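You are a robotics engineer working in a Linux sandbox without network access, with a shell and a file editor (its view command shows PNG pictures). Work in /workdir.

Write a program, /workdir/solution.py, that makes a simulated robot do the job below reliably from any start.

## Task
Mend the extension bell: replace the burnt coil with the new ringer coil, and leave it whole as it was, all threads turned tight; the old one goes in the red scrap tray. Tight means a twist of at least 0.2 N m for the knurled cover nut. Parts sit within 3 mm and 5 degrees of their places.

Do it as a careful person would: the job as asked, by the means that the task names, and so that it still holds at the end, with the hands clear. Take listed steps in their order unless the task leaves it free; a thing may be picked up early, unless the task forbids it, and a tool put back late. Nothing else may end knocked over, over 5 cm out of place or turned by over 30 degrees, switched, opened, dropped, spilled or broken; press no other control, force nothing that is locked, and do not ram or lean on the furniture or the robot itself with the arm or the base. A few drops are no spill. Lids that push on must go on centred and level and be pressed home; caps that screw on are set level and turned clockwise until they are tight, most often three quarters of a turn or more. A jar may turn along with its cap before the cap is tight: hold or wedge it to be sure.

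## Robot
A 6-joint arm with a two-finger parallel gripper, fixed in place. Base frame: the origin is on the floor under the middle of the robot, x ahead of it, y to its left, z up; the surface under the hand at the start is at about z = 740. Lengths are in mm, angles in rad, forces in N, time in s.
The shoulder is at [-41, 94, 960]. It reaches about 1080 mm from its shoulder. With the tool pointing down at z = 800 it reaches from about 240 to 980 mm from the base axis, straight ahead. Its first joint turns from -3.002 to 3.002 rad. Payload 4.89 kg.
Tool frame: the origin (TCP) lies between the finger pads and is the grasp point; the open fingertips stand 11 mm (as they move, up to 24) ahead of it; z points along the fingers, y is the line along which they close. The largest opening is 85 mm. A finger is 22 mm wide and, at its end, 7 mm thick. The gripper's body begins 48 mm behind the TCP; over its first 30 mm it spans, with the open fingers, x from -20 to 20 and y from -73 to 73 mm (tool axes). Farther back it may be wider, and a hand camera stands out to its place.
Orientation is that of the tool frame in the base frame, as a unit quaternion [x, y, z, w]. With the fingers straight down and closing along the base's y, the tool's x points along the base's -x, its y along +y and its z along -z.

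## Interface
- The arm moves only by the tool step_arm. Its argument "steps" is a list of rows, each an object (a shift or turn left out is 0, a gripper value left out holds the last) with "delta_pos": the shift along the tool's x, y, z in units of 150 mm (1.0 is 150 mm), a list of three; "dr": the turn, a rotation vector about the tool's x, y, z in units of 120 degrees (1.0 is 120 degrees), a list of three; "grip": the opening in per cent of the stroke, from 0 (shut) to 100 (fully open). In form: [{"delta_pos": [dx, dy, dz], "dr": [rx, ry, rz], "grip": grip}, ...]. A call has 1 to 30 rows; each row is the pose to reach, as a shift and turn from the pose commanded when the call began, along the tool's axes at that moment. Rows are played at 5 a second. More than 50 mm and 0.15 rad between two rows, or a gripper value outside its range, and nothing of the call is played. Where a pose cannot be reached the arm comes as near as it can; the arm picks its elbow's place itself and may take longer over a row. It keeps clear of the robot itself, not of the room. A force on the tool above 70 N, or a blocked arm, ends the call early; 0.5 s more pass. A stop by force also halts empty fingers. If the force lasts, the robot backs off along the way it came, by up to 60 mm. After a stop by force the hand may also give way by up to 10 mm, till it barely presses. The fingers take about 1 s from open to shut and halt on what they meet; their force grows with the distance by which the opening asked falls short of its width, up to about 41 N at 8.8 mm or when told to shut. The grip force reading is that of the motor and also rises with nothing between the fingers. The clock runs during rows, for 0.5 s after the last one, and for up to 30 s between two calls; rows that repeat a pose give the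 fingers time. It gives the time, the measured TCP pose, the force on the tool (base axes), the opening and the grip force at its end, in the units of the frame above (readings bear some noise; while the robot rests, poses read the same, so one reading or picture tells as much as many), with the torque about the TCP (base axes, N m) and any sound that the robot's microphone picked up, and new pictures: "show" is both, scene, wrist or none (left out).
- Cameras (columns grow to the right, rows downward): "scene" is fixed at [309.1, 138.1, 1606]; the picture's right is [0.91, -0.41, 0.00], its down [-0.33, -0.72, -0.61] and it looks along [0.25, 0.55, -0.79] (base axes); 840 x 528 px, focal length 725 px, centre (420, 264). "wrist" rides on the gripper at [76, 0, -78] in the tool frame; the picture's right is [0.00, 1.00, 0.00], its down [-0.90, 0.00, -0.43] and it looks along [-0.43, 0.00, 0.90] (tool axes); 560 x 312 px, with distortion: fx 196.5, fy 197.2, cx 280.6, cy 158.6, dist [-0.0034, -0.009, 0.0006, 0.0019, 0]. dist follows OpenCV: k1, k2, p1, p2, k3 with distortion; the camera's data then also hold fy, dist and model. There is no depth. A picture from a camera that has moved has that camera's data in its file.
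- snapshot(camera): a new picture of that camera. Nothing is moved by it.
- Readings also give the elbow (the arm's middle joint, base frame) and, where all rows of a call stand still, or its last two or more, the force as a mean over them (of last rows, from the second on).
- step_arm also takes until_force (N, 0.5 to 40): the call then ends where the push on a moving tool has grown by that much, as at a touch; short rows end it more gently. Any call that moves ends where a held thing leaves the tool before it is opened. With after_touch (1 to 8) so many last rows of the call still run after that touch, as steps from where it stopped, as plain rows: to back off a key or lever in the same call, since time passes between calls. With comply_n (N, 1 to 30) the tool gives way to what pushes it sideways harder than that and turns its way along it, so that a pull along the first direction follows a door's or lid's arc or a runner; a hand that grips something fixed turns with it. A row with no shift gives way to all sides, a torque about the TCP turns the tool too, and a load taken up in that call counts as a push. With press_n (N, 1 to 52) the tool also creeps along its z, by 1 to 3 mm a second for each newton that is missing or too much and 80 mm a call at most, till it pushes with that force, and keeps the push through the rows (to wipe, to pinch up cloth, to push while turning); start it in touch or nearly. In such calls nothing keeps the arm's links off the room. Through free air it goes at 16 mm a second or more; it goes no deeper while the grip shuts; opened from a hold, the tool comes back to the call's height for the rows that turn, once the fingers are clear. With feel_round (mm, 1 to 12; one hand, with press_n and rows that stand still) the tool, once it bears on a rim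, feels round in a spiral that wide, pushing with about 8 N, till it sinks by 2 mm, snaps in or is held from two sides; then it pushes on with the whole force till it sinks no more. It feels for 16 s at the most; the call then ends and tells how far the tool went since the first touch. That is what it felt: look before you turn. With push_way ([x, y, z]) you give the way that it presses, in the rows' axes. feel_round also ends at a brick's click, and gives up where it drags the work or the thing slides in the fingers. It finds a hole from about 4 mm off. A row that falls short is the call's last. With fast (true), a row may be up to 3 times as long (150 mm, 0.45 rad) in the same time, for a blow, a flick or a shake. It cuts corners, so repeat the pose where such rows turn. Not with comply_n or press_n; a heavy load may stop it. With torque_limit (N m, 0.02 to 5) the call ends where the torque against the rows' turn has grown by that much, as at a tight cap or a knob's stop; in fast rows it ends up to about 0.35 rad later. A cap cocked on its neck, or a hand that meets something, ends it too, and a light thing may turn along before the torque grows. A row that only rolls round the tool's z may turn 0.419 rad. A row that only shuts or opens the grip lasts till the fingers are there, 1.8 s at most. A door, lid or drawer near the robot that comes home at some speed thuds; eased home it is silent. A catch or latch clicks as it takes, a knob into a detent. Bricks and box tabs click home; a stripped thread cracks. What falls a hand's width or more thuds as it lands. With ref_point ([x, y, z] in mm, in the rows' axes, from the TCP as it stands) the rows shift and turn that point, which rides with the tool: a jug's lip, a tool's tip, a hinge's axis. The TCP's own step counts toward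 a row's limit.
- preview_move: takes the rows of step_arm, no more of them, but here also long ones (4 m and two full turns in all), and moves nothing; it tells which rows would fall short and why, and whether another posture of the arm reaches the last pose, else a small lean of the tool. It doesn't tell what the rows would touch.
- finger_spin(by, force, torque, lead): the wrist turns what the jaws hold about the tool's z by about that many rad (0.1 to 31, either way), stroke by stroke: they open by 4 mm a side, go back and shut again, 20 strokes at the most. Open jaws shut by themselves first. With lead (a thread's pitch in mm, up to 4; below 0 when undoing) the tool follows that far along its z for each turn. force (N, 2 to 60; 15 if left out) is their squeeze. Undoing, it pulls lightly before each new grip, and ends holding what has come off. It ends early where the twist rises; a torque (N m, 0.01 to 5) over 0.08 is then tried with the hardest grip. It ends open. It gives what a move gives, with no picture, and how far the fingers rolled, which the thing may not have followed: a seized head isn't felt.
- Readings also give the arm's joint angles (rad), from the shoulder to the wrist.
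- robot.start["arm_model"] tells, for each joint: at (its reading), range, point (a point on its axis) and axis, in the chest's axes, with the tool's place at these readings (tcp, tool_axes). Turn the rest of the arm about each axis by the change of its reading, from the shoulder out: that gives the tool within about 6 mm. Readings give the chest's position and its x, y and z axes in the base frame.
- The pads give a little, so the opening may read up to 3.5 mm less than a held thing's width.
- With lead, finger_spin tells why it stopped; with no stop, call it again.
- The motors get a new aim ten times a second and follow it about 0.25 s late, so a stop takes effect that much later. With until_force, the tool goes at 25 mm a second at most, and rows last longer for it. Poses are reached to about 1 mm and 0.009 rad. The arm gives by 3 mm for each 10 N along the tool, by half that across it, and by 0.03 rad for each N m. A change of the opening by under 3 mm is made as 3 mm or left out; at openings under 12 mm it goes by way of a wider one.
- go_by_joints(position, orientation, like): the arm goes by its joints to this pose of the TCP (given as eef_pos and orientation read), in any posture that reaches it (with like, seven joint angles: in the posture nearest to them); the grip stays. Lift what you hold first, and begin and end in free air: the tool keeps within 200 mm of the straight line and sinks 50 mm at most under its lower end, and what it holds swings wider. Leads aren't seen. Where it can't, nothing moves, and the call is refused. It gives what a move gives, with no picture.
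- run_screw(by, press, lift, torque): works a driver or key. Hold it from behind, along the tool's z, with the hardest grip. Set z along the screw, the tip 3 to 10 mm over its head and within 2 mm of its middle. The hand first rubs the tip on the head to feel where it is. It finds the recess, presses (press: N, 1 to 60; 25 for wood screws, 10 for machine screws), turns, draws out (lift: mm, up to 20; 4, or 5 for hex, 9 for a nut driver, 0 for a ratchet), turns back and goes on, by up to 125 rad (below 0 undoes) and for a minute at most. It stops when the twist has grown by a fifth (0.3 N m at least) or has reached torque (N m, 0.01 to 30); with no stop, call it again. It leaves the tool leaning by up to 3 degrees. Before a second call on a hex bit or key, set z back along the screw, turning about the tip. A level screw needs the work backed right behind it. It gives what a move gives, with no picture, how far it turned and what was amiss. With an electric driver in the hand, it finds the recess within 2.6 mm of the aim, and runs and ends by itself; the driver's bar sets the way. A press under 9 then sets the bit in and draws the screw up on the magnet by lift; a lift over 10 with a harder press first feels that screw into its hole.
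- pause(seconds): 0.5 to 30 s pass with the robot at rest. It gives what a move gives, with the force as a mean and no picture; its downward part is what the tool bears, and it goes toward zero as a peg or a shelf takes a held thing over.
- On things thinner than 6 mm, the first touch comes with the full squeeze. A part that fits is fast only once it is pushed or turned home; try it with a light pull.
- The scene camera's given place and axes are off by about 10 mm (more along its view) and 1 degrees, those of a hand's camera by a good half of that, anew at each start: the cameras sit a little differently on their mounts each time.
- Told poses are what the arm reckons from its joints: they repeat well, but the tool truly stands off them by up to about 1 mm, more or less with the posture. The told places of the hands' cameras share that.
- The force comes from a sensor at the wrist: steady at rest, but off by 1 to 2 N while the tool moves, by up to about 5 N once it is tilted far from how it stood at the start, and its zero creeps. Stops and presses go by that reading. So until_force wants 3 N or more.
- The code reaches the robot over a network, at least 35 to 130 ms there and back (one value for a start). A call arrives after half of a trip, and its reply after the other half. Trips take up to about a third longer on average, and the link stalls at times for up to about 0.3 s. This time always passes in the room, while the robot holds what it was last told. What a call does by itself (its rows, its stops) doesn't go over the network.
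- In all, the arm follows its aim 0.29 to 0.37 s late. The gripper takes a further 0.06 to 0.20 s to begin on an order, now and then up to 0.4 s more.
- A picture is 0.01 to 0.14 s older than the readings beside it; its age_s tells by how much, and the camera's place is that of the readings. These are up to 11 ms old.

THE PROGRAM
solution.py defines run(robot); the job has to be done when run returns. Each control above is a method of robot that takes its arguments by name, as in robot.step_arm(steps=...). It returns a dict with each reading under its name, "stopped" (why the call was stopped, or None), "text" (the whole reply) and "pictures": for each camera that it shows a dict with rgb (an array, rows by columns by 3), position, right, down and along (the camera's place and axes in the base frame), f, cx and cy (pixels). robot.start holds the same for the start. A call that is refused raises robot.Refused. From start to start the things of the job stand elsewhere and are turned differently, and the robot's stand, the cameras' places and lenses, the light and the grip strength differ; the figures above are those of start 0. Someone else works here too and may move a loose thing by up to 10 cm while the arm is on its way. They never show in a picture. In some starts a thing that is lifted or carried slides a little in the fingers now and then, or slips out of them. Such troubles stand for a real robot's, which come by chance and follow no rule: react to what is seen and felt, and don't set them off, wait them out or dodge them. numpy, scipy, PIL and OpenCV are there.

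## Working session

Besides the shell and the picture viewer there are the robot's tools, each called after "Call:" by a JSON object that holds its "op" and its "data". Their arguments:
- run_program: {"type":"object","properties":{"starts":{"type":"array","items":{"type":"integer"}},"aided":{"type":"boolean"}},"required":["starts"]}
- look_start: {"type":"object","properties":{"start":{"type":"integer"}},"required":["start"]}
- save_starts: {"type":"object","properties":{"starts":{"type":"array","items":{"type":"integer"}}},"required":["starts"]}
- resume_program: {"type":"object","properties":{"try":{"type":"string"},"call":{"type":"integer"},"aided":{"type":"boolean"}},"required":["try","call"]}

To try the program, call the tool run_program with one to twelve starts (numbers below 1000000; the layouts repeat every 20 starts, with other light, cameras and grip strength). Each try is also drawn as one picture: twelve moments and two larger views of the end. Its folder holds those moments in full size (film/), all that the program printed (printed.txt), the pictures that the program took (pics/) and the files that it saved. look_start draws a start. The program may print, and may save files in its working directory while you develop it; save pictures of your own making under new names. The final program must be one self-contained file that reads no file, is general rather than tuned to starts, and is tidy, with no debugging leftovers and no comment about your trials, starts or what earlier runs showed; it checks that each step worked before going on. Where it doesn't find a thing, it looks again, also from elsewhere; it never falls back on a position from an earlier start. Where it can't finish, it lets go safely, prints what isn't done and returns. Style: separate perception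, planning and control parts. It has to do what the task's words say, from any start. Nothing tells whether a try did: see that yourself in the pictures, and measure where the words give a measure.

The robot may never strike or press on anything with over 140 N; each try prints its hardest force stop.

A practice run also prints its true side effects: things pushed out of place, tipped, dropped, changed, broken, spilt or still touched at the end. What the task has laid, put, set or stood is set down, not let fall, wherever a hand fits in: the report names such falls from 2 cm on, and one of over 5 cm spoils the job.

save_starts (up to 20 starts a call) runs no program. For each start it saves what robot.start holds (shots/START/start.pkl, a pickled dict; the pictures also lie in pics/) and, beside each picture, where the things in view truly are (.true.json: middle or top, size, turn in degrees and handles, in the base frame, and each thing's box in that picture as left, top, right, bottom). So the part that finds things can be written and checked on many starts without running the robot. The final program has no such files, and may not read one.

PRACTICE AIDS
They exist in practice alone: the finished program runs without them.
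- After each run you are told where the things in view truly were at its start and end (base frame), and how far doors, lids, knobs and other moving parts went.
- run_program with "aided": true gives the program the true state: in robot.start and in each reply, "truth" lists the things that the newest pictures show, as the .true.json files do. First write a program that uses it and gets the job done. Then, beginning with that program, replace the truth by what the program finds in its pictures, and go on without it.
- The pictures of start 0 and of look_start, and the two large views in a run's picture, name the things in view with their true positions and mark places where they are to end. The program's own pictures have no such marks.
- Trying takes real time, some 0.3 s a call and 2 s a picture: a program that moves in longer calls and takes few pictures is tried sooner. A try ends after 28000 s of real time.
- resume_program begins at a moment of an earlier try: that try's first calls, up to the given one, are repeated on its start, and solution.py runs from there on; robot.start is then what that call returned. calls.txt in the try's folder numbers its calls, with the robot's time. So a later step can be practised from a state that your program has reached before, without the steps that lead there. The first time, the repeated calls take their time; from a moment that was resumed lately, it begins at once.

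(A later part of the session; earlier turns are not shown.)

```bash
        """Lets go of the nut, rolls the hand to an angle of its last joint and takes hold again."""
        arm = self.arm
        arm.open(self.hand.release_opening)
        if position is not None:
            arm.move(make_pose(position, swing(arm.aim[:3, 2], -Z) @ arm.aim[:3, :3]))
        arm.spin(roll)
        idle = arm.torque[2], arm.force[2]
        if not arm.grip(NUT.size[0]):
            raise Slipped("the fingers missed the nut")
        return idle

    def _unscrew(self, rise):
        """Turns the held nut, which stands that far above its seat, until a light pull meets no hold."""
        arm, idle_force = self.arm, self.arm.force[2]
        for _ in range(16):
            lead = min((arm.roll + self.ROLL_LIMIT) / (2 * math.pi) * self.PITCH, max(0, self.FREE_RISE + 0.5 - rise))
            arm.spin(-self.ROLL_LIMIT, -lead)
            rise += lead
            position = origin(arm.aim)
            if rise > self.FREE_RISE - 1:
                arm.move(shifted(arm.aim, 2.5 * Z))
                if arm.force[2] > idle_force - 3.5:
                    return
                arm.move(shifted(arm.aim, position - origin(arm.aim)))
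            _, idle_force = self._regrip(self.ROLL_LIMIT)
        self._release().lost = True
        raise Trouble("the nut does not come off")

    def _tighten(self):
        """Turns the nut on in small steps. Returns the greatest twist that it bore."""
        idle_torque, _ = self._regrip(min(self.arm.roll, 1.5))
        twist = 0.0
        for _ in range(9):
            self.arm.spin(self.arm.roll + 0.1, step=0.05)
            twist = max(twist, self.arm.torque[2] - idle_torque)
            if twist > self.WELL_TIGHT:
                break
        return twist

    def screw_on(self, nut):
        arm = self.arm
        self.take(nut)
        self._insert(nut, self.FREE_RISE)
        lead = self.ROLL_LIMIT / math.pi * self.PITCH
        seated = origin(self.site.seat_of(nut)) + (NUT.size[2] / 2 - nut.bite + fingertip(NUT.size[0])) * Z
        twist = 0.0
        for stroke in range(14):
            self._regrip(-self.ROLL_LIMIT, seated + max(self.FREE_RISE - stroke * lead, lead) * Z)
            arm.move(shifted(arm.aim, -1.0 * Z))
            if arm.spin(self.ROLL_LIMIT, lead, step=0.2, torque_limit=0.12):
                twist = self._tighten()
                if twist > self.TIGHT:
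                    break
        self._release()
        self._check_seated(nut, self.scout.look_round(seated, 135))
        if twist <= self.TIGHT:
            nut.lost = True
            raise Trouble("the nut does not get tight")
        print(f"The nut is tight at {twist:.2f} N m.")

    def recover(self):
        """After a trouble: the hand is empty and clear of the things."""
        if self.hand.part and self.arm.held_width is None:
            self.hand.let_go().lost = True
        if self.hand.part:
            self.park()
        else:
            self.arm.move(backed(self.arm.aim, 30))

    def withdraw(self):
        """Leaves the hand empty, high above the table."""
        for _ in range(3):
            try:
                if self.hand.part:
                    self.recover()
                break
            except Trouble as trouble:
                print(f"Setting down: {trouble}.")
        if self.hand.part:
            self.arm.feel(shifted(self.arm.aim, (TABLE - self.arm.aim[2, 3]) * Z))
            self._release()
        viewpoint = self.planner.viewpoint(origin(self.arm.aim), 0.0, 230)
        if viewpoint is not None:
            self.hand.travel(viewpoint, 85)


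# ----------------------------------------------------------------------------------------------
# The job
# ----------------------------------------------------------------------------------------------

def persevere(fitter, step, *arguments):
    """Carries out a step, with a fresh start after each trouble."""
    for attempt in range(8):
        try:
            if attempt:
                fitter.recover()
            return step(*arguments)
        except Trouble as trouble:
            print(f"Trouble: {trouble}.")
    raise GiveUp("a step failed time after time")


def mend(site, scout, fitter):
    """Does the job, and yields after each of STAGES."""
    views = persevere(fitter, scout.survey)
    persevere(fitter, scout.find_tray, views)
    new_coil = scout.find_new_coil(views)
    if new_coil.lost:
        persevere(fitter, scout.hunt, new_coil)
    yield
    for part in (site.nut, site.cover, site.yoke):
        persevere(fitter, fitter.take_off, part)
        yield
    burnt_coil = persevere(fitter, scout.tell_coils_apart)
    persevere(fitter, fitter.scrap, burnt_coil)
    yield
    new_coil.seat = burnt_coil.seat
    for part in (new_coil, site.yoke, site.cover):
        persevere(fitter, fitter.fit, part)
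        yield
    persevere(fitter, fitter.screw_on, site.nut)
    yield


STAGES = ("find the things", "take off the nut", "take off the cover", "take off the yoke", "scrap the burnt coil",
          "fit the new coil", "fit the yoke", "fit the cover", "screw the nut tight")


def run(robot):
    site, kinematics = Site(), Kinematics(robot.start)
    hand = Hand(Arm(robot, kinematics), site, Planner(site, kinematics))
    scout = Scout(hand)
    fitter = Fitter(hand, scout)
    done = 0
    try:
        for _ in mend(site, scout, fitter):
            done += 1
        print("The bell is mended.")
    except (GiveUp, robot.Refused) as reason:
        print(f"Stopped: {reason}. Not done: {', '.join(STAGES[done:])}.")
    try:
        fitter.withdraw()
    except (Trouble, robot.Refused) as trouble:
        print(f"The hand could not be withdrawn: {trouble}.")
E
cd ../dev; cat > build.sh <<'E'
#!/bin/bash
# build.sh [extra files...]: concatenates the sources (and practice-only extras) into solution.py
cd /workdir; cat src/[a-z]_*.py "$@" > solution.py; python3 -m py_compile solution.py && wc -l solution.py
E
chmod +x build.sh; cat > t5.py <<'E'
from tl import *
ims=[];lab=[]
for r in sys.argv[1:]:
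    L=load(r); W=wrist(L); m=S.Mount(); vs=[mkview(rep,m) for i,rep in W[1:7]]
    t0=time.time(); B=S.seek_bell(vs[:1],tB(W[1][1])[:3,3]+[20,-20,0],300); b=S.seek_bell(vs,B[0][0][:3,3],40)[0][0]
    site=S.Site(); site.bell=S.calibrate(b,vs); t1=time.time(); site.survey(vs); t2=time.time()
    K=S.Kinematics(L[0][2]); P=S.Planner(site,K)
    class H: pass
    h=H(); h.arm=None; h.site=site; h.planner=P; sc=S.Scout(h)
    site.tray=sc._find_standing(S.TRAY,vs[:3],site.bell[:3,3],500); c=sc.find_new_coil(vs[:3]); t3=time.time()
    if site.tray is not None: site.claim(S.place(site.tray,S.TRAY.corners))
    T={t['name']:t for i,rep in W[:7] for t in rep['truth']}
    print(r,f'{B[1][0]:.2f}',S.difference(tB(W[1][1]),site.bell)[[0,1,5]],[S.outline_support(site.bell,[v]) for v in vs],'tray',None if site.tray is None else (site.tray[:3,3]-T['scrap tray']['centre'],S.score(S.TRAY,site.tray[None],vs[:3])),'coil',c.lost,c.pose[:3,3]-T['ringer coil']['centre'],S.score(S.COIL,c.pose[None],vs[:3]),np.diff([t0,t1,t2,t3]))
    rep=W[5][1]; q=K.solve(tool(rep)); assert np.abs(q-np.array(rep['joint angles'])[K.moving]).max()<0.03,(q,rep['joint angles'])
    for part in(site.nut,site.cover,site.yoke):
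        sp=next(P.free_spots(part,S.origin(site.seat_of(part)),max(part.shape.size)/2+32)); part.pose=S.flat_pose(sp+part.shape.size[2]/2*S.Z,S.heading_of(site.bell))
    Hh=site.heights(); im=np.zeros(Hh.shape+(3,),np.uint8); im[site.bare]=(120,100,60); im[Hh>0]=cv2.applyColorMap((Hh*1.5).clip(0,255).astype(np.uint8),cv2.COLORMAP_JET)[Hh>0][:,::-1]
    ims.append(im[::-1][100:600,100:600]); lab.append(r)
sheet(ims,'/workdir/pics/v.png',4,lab)
E
python3 t5.py 007_start{1,2,6,9} 008_start{0,3,4,5,7,8,11,12,15,17,18,19}
```

```text
007_start1 0.99 [-0.74  1.01 -0.02] [74, 61, 45, 49, 74, 68] tray (array([-16.05,   5.49,   0.69]), array([0.55])) coil False [-1.44 -3.78  0.25] [0.92] [0.47 0.36 1.45]
007_start2 0.98 [ 0.38  0.08 -0.  ] [76, 76, 68, 44, 60, 52] tray (array([-1.48, -0.9 ,  0.17]), array([0.7])) coil False [0.85 0.68 0.39] [0.9] [0.47 0.29 1.63]
007_start6 1.00 [-0.94  0.04 -0.01] [78, 70, 48, 56, 81, 81] tray None coil False [1.25 1.49 0.71] [0.91] [0.47 0.29 1.44]
007_start9 0.99 [-0.1  -0.7  -0.01] [72, 72, 63, 48, 68, 67] tray (array([-4.98,  9.27,  0.43]), array([0.54])) coil False [-2.08 -0.25  0.45] [0.88] [0.48 0.29 1.38]
008_start0 0.88 [0.2  1.18 0.01] [61, 44, 37, 44, 69, 69] tray (array([-10.73,  10.14,   0.56]), array([0.55])) coil False [0.26 0.39 0.26] [0.67] [0.45 0.27 1.48]
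008_start3 0.98 [0.47 0.27 0.01] [80, 51, 49, 59, 48, 49] tray (array([-6.81, 13.42,  0.45]), array([0.52])) coil False [-0.42  0.32  0.5 ] [0.92] [0.45 0.32 1.44]
008_start4 1.00 [-0.39 -0.93 -0.  ] [81, 57, 52, 63, 54, 48] tray (array([-12.4 ,   8.95,   0.47]), array([0.56])) coil False [1.06 0.03 0.83] [0.91] [0.47 0.3  1.5 ]
008_start5 0.96 [ 0.57 -0.29 -0.01] [66, 69, 57, 38, 56, 48] tray (array([-12.34,   9.02,   0.55]), array([0.54])) coil False [ 2.48 -0.41  0.08] [0.78] [0.49 0.33 1.52]
008_start7 0.98 [0.33 0.49 0.01] [60, 63, 54, 42, 54, 46] tray None coil False [1.62 0.57 0.19] [0.88] [0.48 0.35 1.66]
008_start8 0.78 [ 1.52  0.87 -0.01] [49, 48, 45, 52, 45, 44] tray None coil True [ 176.52 -103.13  -16.  ] [0.09] [0.48 0.31 1.35]
008_start11 0.99 [-1.13  1.17  0.01] [83, 76, 63, 60, 55, 51] tray (array([-1.76,  3.4 ,  0.3 ]), array([0.66])) coil False [1.55 1.09 0.1 ] [0.91] [0.5  0.34 1.44]
008_start12 1.00 [-0.78  0.84  0.  ] [77, 55, 52, 60, 49, 46] tray (array([-2.87, -0.38,  0.32]), array([0.69])) coil False [ 0.75 -0.18  0.04] [0.75] [0.48 0.34 1.58]
008_start15 1.00 [-0.6   0.26 -0.01] [82, 55, 52, 64, 45, 41] tray (array([-2.27, -0.68,  0.31]), array([0.61])) coil False [1.5  1.73 0.65] [0.91] [0.48 0.33 1.51]
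008_start17 0.97 [-0.38  1.75  0.01] [55, 58, 50, 38, 50, 39] tray None coil False [1.17 2.28 0.22] [0.86] [0.47 0.33 1.69]
008_start18 0.99 [-0.1   0.94  0.  ] [75, 76, 71, 45, 50, 47] tray None coil False [-1.08  1.51  0.67] [0.91] [0.47 0.32 1.67]
008_start19 0.99 [-0.14 -1.34 -0.  ] [63, 58, 46, 61, 49, 47] tray (array([-1.19, -3.31,  0.43]), array([0.72])) coil False [1.75 0.41 0.24] [0.89] [0.48 0.35 1.67]
```

View /workdir/pics/v.png

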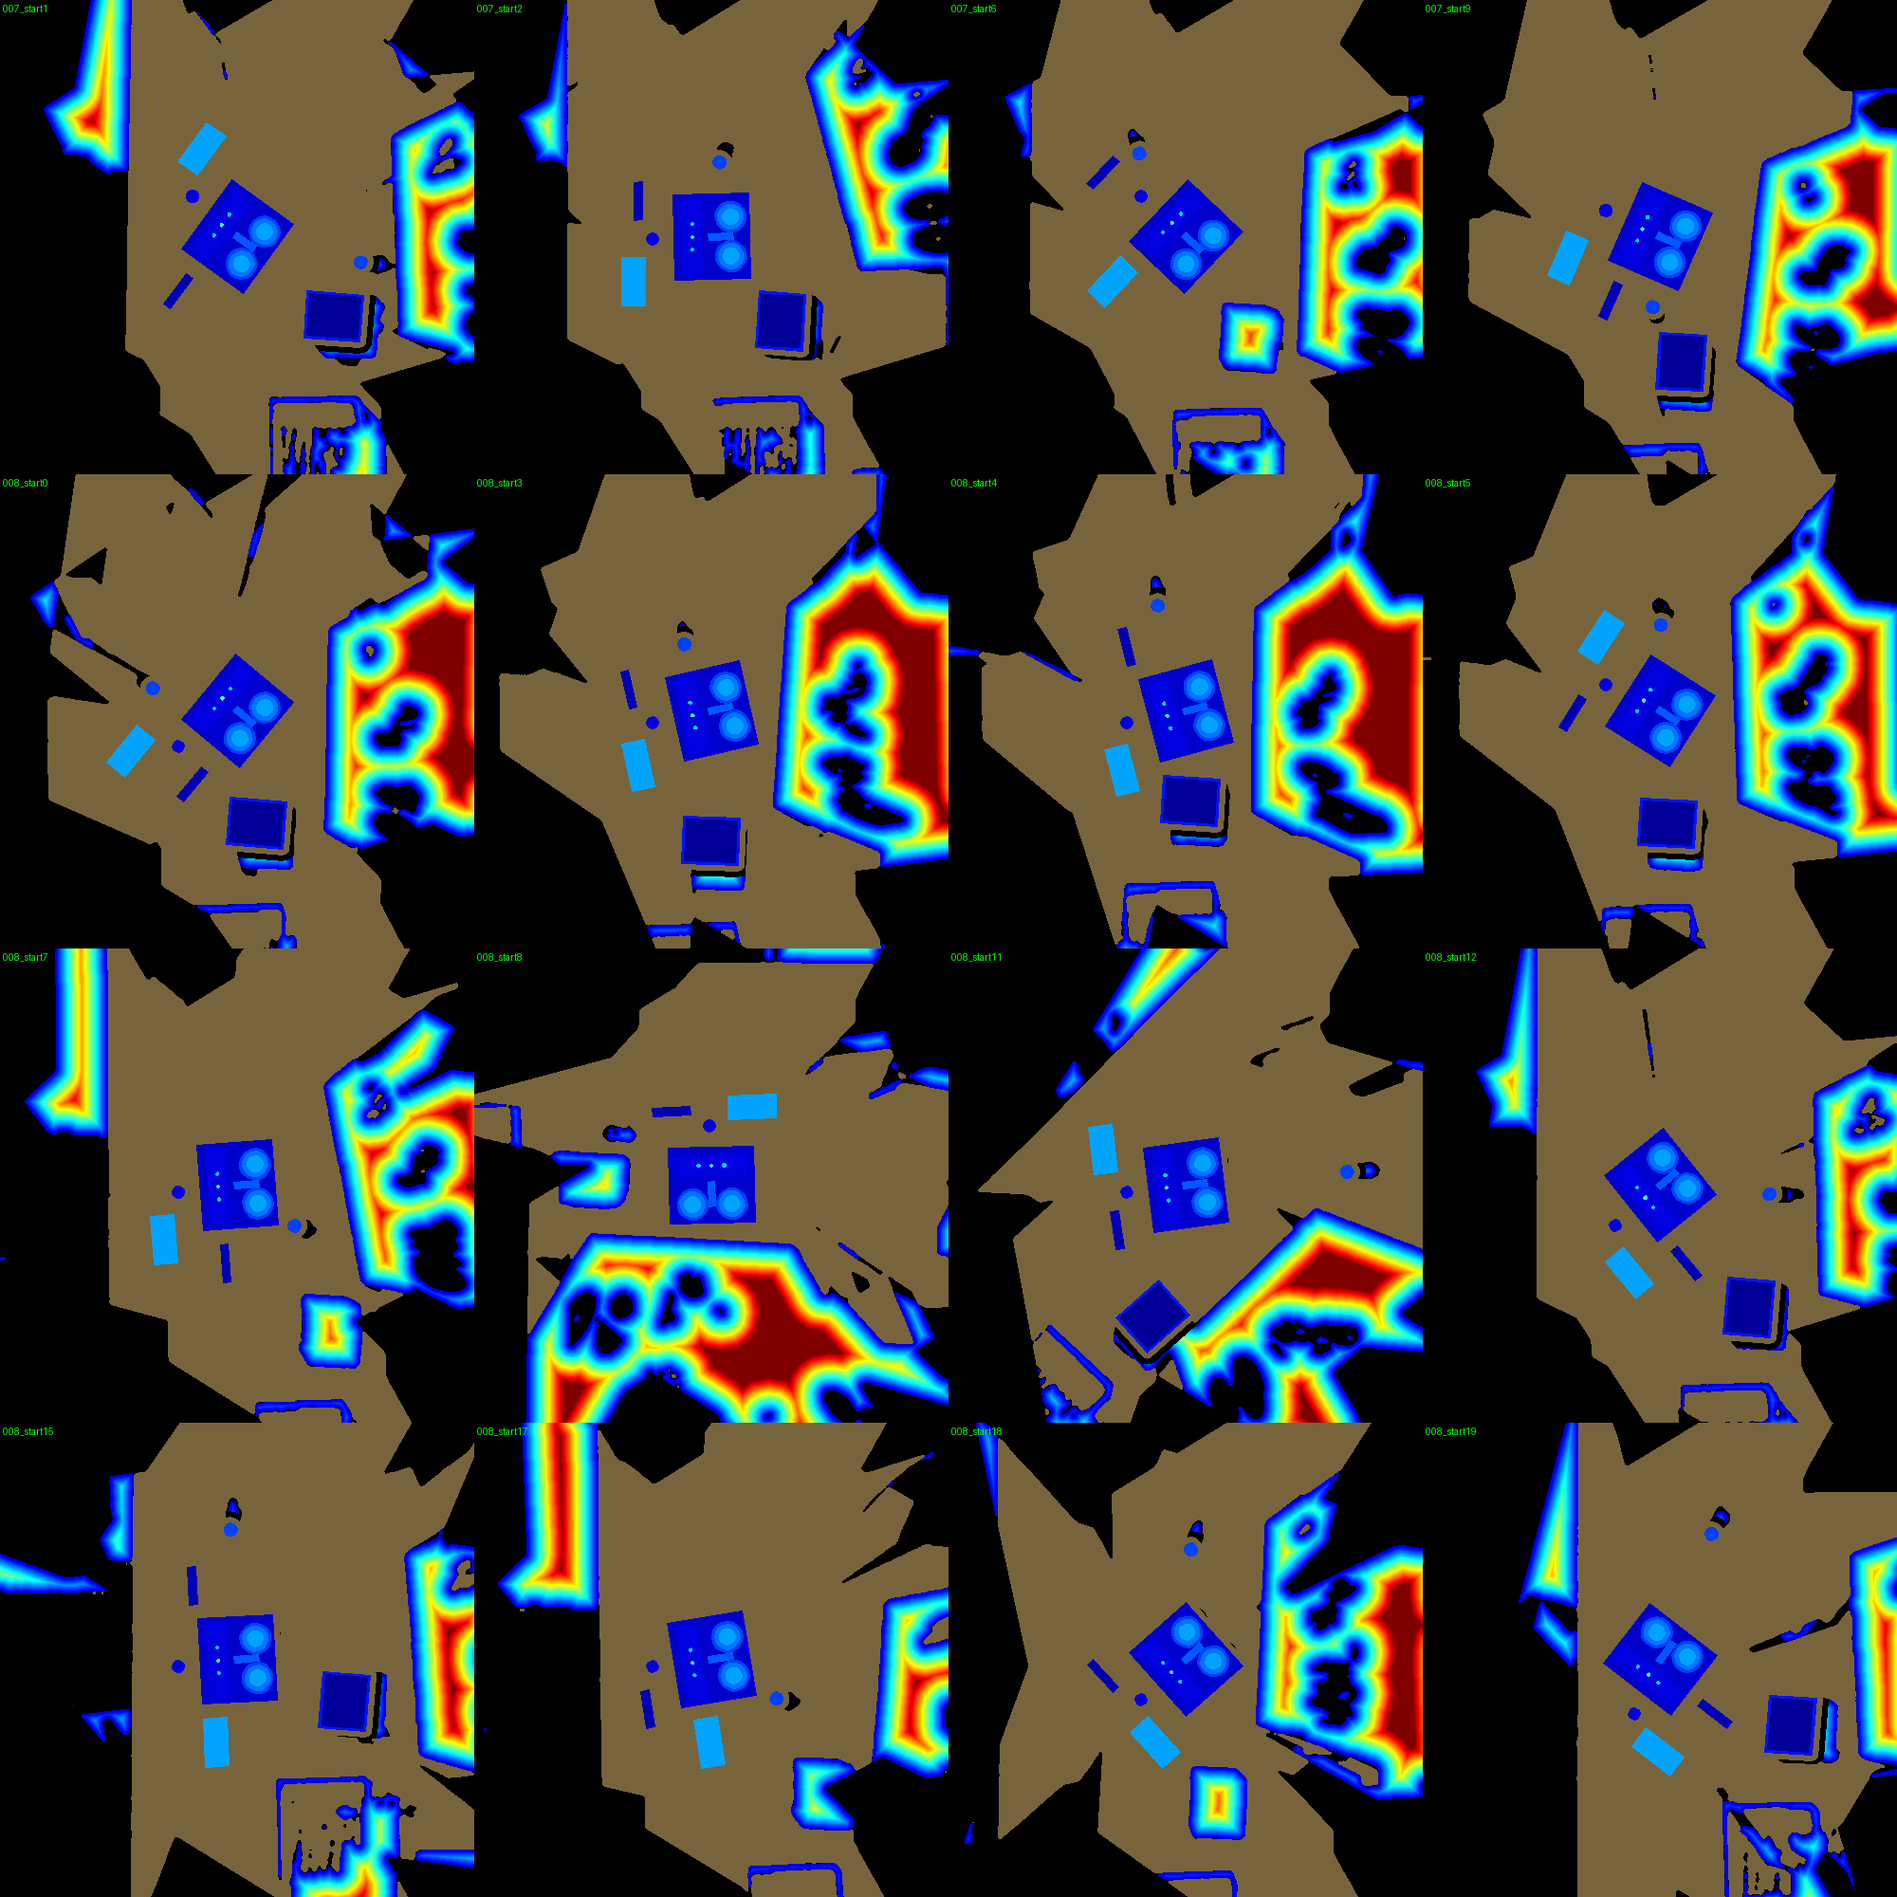

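```bash
cd /workdir; wc -l src/*.py dev/*.py; cat dev/build.sh; cat src/a_head.py src/b_models.py
```

```text
   123 src/a_head.py
   158 src/b_models.py
   397 src/c_percept.py
   390 src/d_plan.py
   632 src/e_control.py
    14 dev/e1.py
     8 dev/e2.py
    20 dev/e3.py
    31 dev/e4.py
    71 dev/e5.py
   123 dev/e6.py
    10 dev/events.py
    13 dev/logs.py
     4 dev/mkcache.py
    10 dev/mont.py
    59 dev/q1.py
    26 dev/q2.py
    16 dev/q3.py
    13 dev/q4.py
    49 dev/q5.py
    18 dev/rec.py
     6 dev/t1.py
    30 dev/t2.py
    21 dev/t3.py
    11 dev/t4.py
    19 dev/t5.py
    29 dev/tl.py
     8 dev/v1.py
    11 dev/v2.py
     8 dev/v3.py
    43 dev/x_lib.py
  2371 total
#!/bin/bash
# build.sh [extra files...]: concatenates the sources (and practice-only extras) into solution.py
cd /workdir; cat src/[a-z]_*.py "$@" > solution.py; python3 -m py_compile solution.py && wc -l solution.py
"""Mends the extension bell: swaps the burnt coil for the new one and screws the bell together again.

Lengths are in mm, angles in rad, forces in N. A pose is a 4 x 4 matrix in the robot's base frame.
"""
import itertools
import math
from dataclasses import dataclass

import cv2
import numpy as np
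from scipy import ndimage
from scipy.optimize import least_squares
from scipy.spatial.transform import Rotation

TABLE = 740.0
X, Y, Z = np.eye(3)


class Trouble(Exception):
    """A step did not work, but may when it is tried again."""


class GiveUp(Exception):
    """The job cannot be finished."""


# ----------------------------------------------------------------------------------------------
# Geometry
# ----------------------------------------------------------------------------------------------

def make_pose(position=(0, 0, 0), axes=np.eye(3)):
    """One pose, or a stack of them from stacked positions or axes."""
    position, axes = np.asarray(position, float), np.asarray(axes, float)
    pose = np.zeros(np.broadcast_shapes(position.shape[:-1], axes.shape[:-2]) + (4, 4))
    pose[..., :3, :3], pose[..., :3, 3], pose[..., 3, 3] = axes, position, 1
    return pose


def turn(rotation_vector):
    vectors = np.asarray(rotation_vector, float)
    return Rotation.from_rotvec(vectors.reshape(-1, 3)).as_matrix().reshape(vectors.shape + (3,))


def swing(start, end):
    """The least turn that takes one unit vector to another."""
    axis = np.cross(start, end)
    return turn(unit(axis) * math.atan2(np.linalg.norm(axis), start @ end))


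def wrapped(angle):
    return (angle + math.pi) % (2 * math.pi) - math.pi


def pointing_down(heading):
    """Axes of the tool with its fingers down and its x axis along the heading."""
    return turn(heading * Z) @ np.diag([1.0, -1.0, -1.0])


def flat_pose(position, heading=0.0):
    return make_pose(position, turn(np.multiply.outer(heading, Z)))


def nudged(pose, change):
    """The pose shifted by change[:3] and turned about its own origin by change[3:], in base axes."""
    change = np.asarray(change, float)
    return make_pose(pose[..., :3, 3] + change[..., :3], turn(change[..., 3:]) @ pose[..., :3, :3])


def shifted(pose, shift):
    return make_pose(pose[..., :3, 3] + shift, pose[..., :3, :3])


def inverse(pose):
    return np.linalg.inv(pose)


def place(pose, points):
    """The points, given in the frame of the pose (or of each pose), in the outer frame."""
    return np.asarray(points, float) @ np.swapaxes(pose[..., :3, :3], -1, -2) + pose[..., None, :3, 3]


def origin(pose):
    return pose[..., :3, 3]


def heading_of(pose):
    return math.atan2(pose[1, 0], pose[0, 0])


def tilt_of(pose):
    """Angle between the pose's z axis and the upward direction."""
    return math.acos(np.clip(pose[2, 2], -1, 1))


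def difference(start, end):
    """The change with which nudged takes one pose to the other."""
    rotation = Rotation.from_matrix(end[:3, :3] @ start[:3, :3].T)
    return np.concatenate([origin(end) - origin(start), rotation.as_rotvec()])


def distance(a, b):
    return float(np.linalg.norm(origin(a) - origin(b)))


def unit(vectors):
    return vectors / (np.linalg.norm(vectors, axis=-1, keepdims=True) + 1e-9)


def grid(*ranges):
    return np.stack(np.meshgrid(*ranges, indexing="ij"), -1).reshape(-1, len(ranges)).astype(float)


def circle(radius, count, centre=(0, 0, 0)):
    angles = (np.arange(count) + 0.5) * 2 * math.pi / count
    return np.column_stack([np.cos(angles), np.sin(angles), 0 * angles]) * radius + centre


def spread(length, pitch):
    """Evenly spaced coordinates over a centred length."""
    count = max(1, round(length / pitch))
    return ((np.arange(count) + 0.5) / count - 0.5) * length


# ----------------------------------------------------------------------------------------------
# What the things look like
# ----------------------------------------------------------------------------------------------

# Lowest and highest log(R/G), log(B/G) and log(G) of each material, relative to the table's colour.
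MATERIALS = {
    "wood": ((-0.04, -0.08, -0.7), (0.05, 0.06, 0.45)),
    "plate": ((-0.32, 0.29, -1.6), (-0.20, 0.45, -0.35)),
    "brass": ((-0.08, -0.90, -1.0), (0.12, -0.35, 0.55)),
    "beige": ((-0.18, 0.09, -1.3), (-0.09, 0.22, 0.60)),
    "steel": ((-0.20, 0.16, -0.8), (-0.12, 0.27, 0.75)),
    "copper": ((0.21, -1.00, -1.4), (0.65, -0.30, 0.35)),
    "black": ((-0.13, 0.10, -3.5), (0.10, 0.34, -1.0)),
    "red": ((0.50, 0.00, -2.0), (1.30, 0.45, -0.2)),
}
COLOUR_BLUR = np.array([0.025, 0.035, 0.15], np.float32)


class Shape:
    """A convex thing as samples of its faces and of its edges, about its own middle.

    A row of skin holds a point and its normal. A row of edges holds a point on the border of a face,
    the border's tangent, the face's normal, the way onto the face and the next face's normal.
    """

    def __init__(self, material, size, skin, edges, is_round=False):
        self.material, self.size, self.is_round = material, np.array(size, float), is_round
        self.skin, self.edges = np.array(skin, float), np.array(edges, float)
        self.corners = grid(*[(-s / 2, s / 2) for s in size])
        if is_round:
            self.corners = np.vstack([circle(size[0] / 2, 12, s * size[2] / 2 * Z) for s in (-1, 1)])

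    def with_hole(self, centre, radius, count=8):
        normal = np.sign(centre[2]) * Z
        rim = [(centre + radius * out, np.cross(Z, out), normal, out, normal) for out in circle(1, count)]
        self.edges = np.concatenate([self.edges, rim])
        off_hole = np.linalg.norm(self.skin[:, 0] - centre, axis=1) > radius + 1
        self.skin = self.skin[off_hole]
        return self


def box(material, size, pitch):
    half, axes = np.array(size) / 2, np.eye(3)
    skin, edges = [], []
    for a in range(3):
        b, c = (a + 1) % 3, (a + 2) % 3
        for side, u, v in grid((-1, 1), spread(size[b], pitch), spread(size[c], pitch)):
            skin.append((side * half[a] * axes[a] + u * axes[b] + v * axes[c], side * axes[a]))
        for u, side_b, side_c in grid(spread(size[a], pitch), (-1, 1), (-1, 1)):
            one, other = side_b * axes[b], side_c * axes[c]
            point = u * axes[a] + half[b] * one + half[c] * other
            edges += [(point, axes[a], one, -other, other), (point, axes[a], other, -one, one)]
    return Shape(material, size, skin, edges)


def cylinder(material, size, side_radius, chamfer=0.0):
    """An upright cylinder, sampled as it is seen from its +x side."""
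    skin, edges, end_radius = [], [], size[0] / 2
    for end, out in itertools.product((-Z, Z), circle(1, 14)):
        skin.append((0.62 * end_radius * out + size[2] / 2 * end, end))
        point, tangent = end_radius * out + (size[2] / 2 - chamfer) * end, np.cross(Z, out)
        edges.append((point, tangent, end, -out, out))
        if out[0] > 0:
            edges.append((point, tangent, out, -end, end))
    for height in spread(size[2], 7):
        skin += [(side_radius * out + height * Z, out) for out in circle(1, 12) if out[0] > 0]
        edges += [(side_radius * (0.09 * X + side) + height * Z, Z, X, -side, -X) for side in (-Y, Y)]
    return Shape(material, size, skin, edges, is_round=True)


def drilled(shape, radius, places=(0,)):
    for x, side in itertools.product(places, (-1, 1)):
        shape.with_hole(x * X + side * shape.size[2] / 2 * Z, radius)
    return shape


def plate_outline():
    """The straight stretches of the base plate's upper edge, in the bell's frame."""
    edges = []
    for out, reach, length in ((X, 90, 128), (-X, 90, 128), (Y, 80, 148), (-Y, 80, 148)):
        along = np.cross(Z, out)
        edges += [(reach * out + u * along + PLATE_TOP * Z, along, Z, -out, out) for u in spread(length, 5)]
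    return Shape("plate", (180, 160, 2 * PLATE_TOP), np.zeros((0, 2, 3)), edges)


# The bell's frame lies on the table under the middle of its plate, with +y toward the gongs.
PLATE_TOP = 13.0
STUD = np.array([0, -41.2, 0])
STUD_TOP = 74.0
CORE_SPACING = 27.0
CORE_TOP = 57.0
GONGS = np.array([[-41.5, 40, 0], [41.5, 40, 0]])
TRAY_FLOOR = 4.0

PLATE = plate_outline()
TRAY = box("red", (120, 100, 25), 20)
COVER = box("beige", (102, 50, 49), 12).with_hole(24.5 * Z, 3.5)
YOKE = drilled(box("steel", (80, 18, 9), 8), 4.1, (-CORE_SPACING, 0, CORE_SPACING))
NUT = drilled(cylinder("steel", (25.8, 25.8, 16), 13, chamfer=1.5), 3.2)
COIL = drilled(cylinder("copper", (28.4, 28.4, 32), 13), 4.2)
BURNT_COIL = drilled(cylinder("black", (28.4, 28.4, 32), 13), 4.2)

# Points of the bell that show a material from nearly anywhere above.
BELL_PATTERN = {
    "plate": np.vstack([grid((-83, 83), spread(70, 12) - 25, (PLATE_TOP,)),
                        grid(spread(150, 15), (-74,), (PLATE_TOP,)),
                        grid((-68, -55, 55, 68), (-5,), (PLATE_TOP,))]),
    "brass": np.vstack([circle(20, 10, gong + 38 * Z) for gong in GONGS]),
    "wood": np.vstack([grid((-112, 112), spread(150, 25), (0,)), grid(spread(170, 25), (-104, 108), (0,))]),
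}

# The fixed parts of the bell as points whose hull is filled up to their height.
BELL_BLOCKS = [
    grid((-90, 90), (-80, 80), (PLATE_TOP,)),
    grid((-80, 80), (-63, -20), (16,)),
    grid((-7, 7), (-7, 45), (36,)),
    circle(3.5, 8, STUD + STUD_TOP * Z),
    *[circle(3.5, 8, STUD + side * CORE_SPACING * X + CORE_TOP * Z) for side in (-1, 1)],
    *[circle(radius, 16, gong + top * Z) for gong in GONGS for radius, top in ((33, 32), (27, 41), (17, 49))],
]


def upward(shape, pose):
    """The direction, in base axes, of the face or flank of the thing that looks highest."""
    axes = pose[:3, :3].T
    if shape.is_round:
        axes = np.array([axes[2], unit(Z - axes[2] * axes[2, 2])])
    axis = axes[np.argmax(np.abs(axes[:, 2]))]
    return axis * np.sign(axis[2])


def levelled(shape, pose):
    return make_pose(origin(pose), swing(upward(shape, pose), Z) @ pose[:3, :3])


def extent(shape, pose, direction):
    """How far the thing reaches from its middle in a direction given in base axes."""
    own = np.abs(direction @ pose[:3, :3])
    if shape.is_round:
        return (math.hypot(*own[:2]) * shape.size[0] + own[2] * shape.size[2]) / 2
    return own @ shape.size / 2


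def lowest(shape, pose):
    return pose[2, 3] - extent(shape, pose, Z)


@dataclass(eq=False)
class Part:
    """A loose part of the bell, and what is known of its whereabouts."""
    name: str
    shape: Shape
    seat: np.ndarray         # its middle when fitted, in the bell's frame
    bite: float              # how far below its top the fingertips reach
    pose: np.ndarray = None  # None while it is fitted
    lost: bool = False       # it has to be searched for, near its last pose
```

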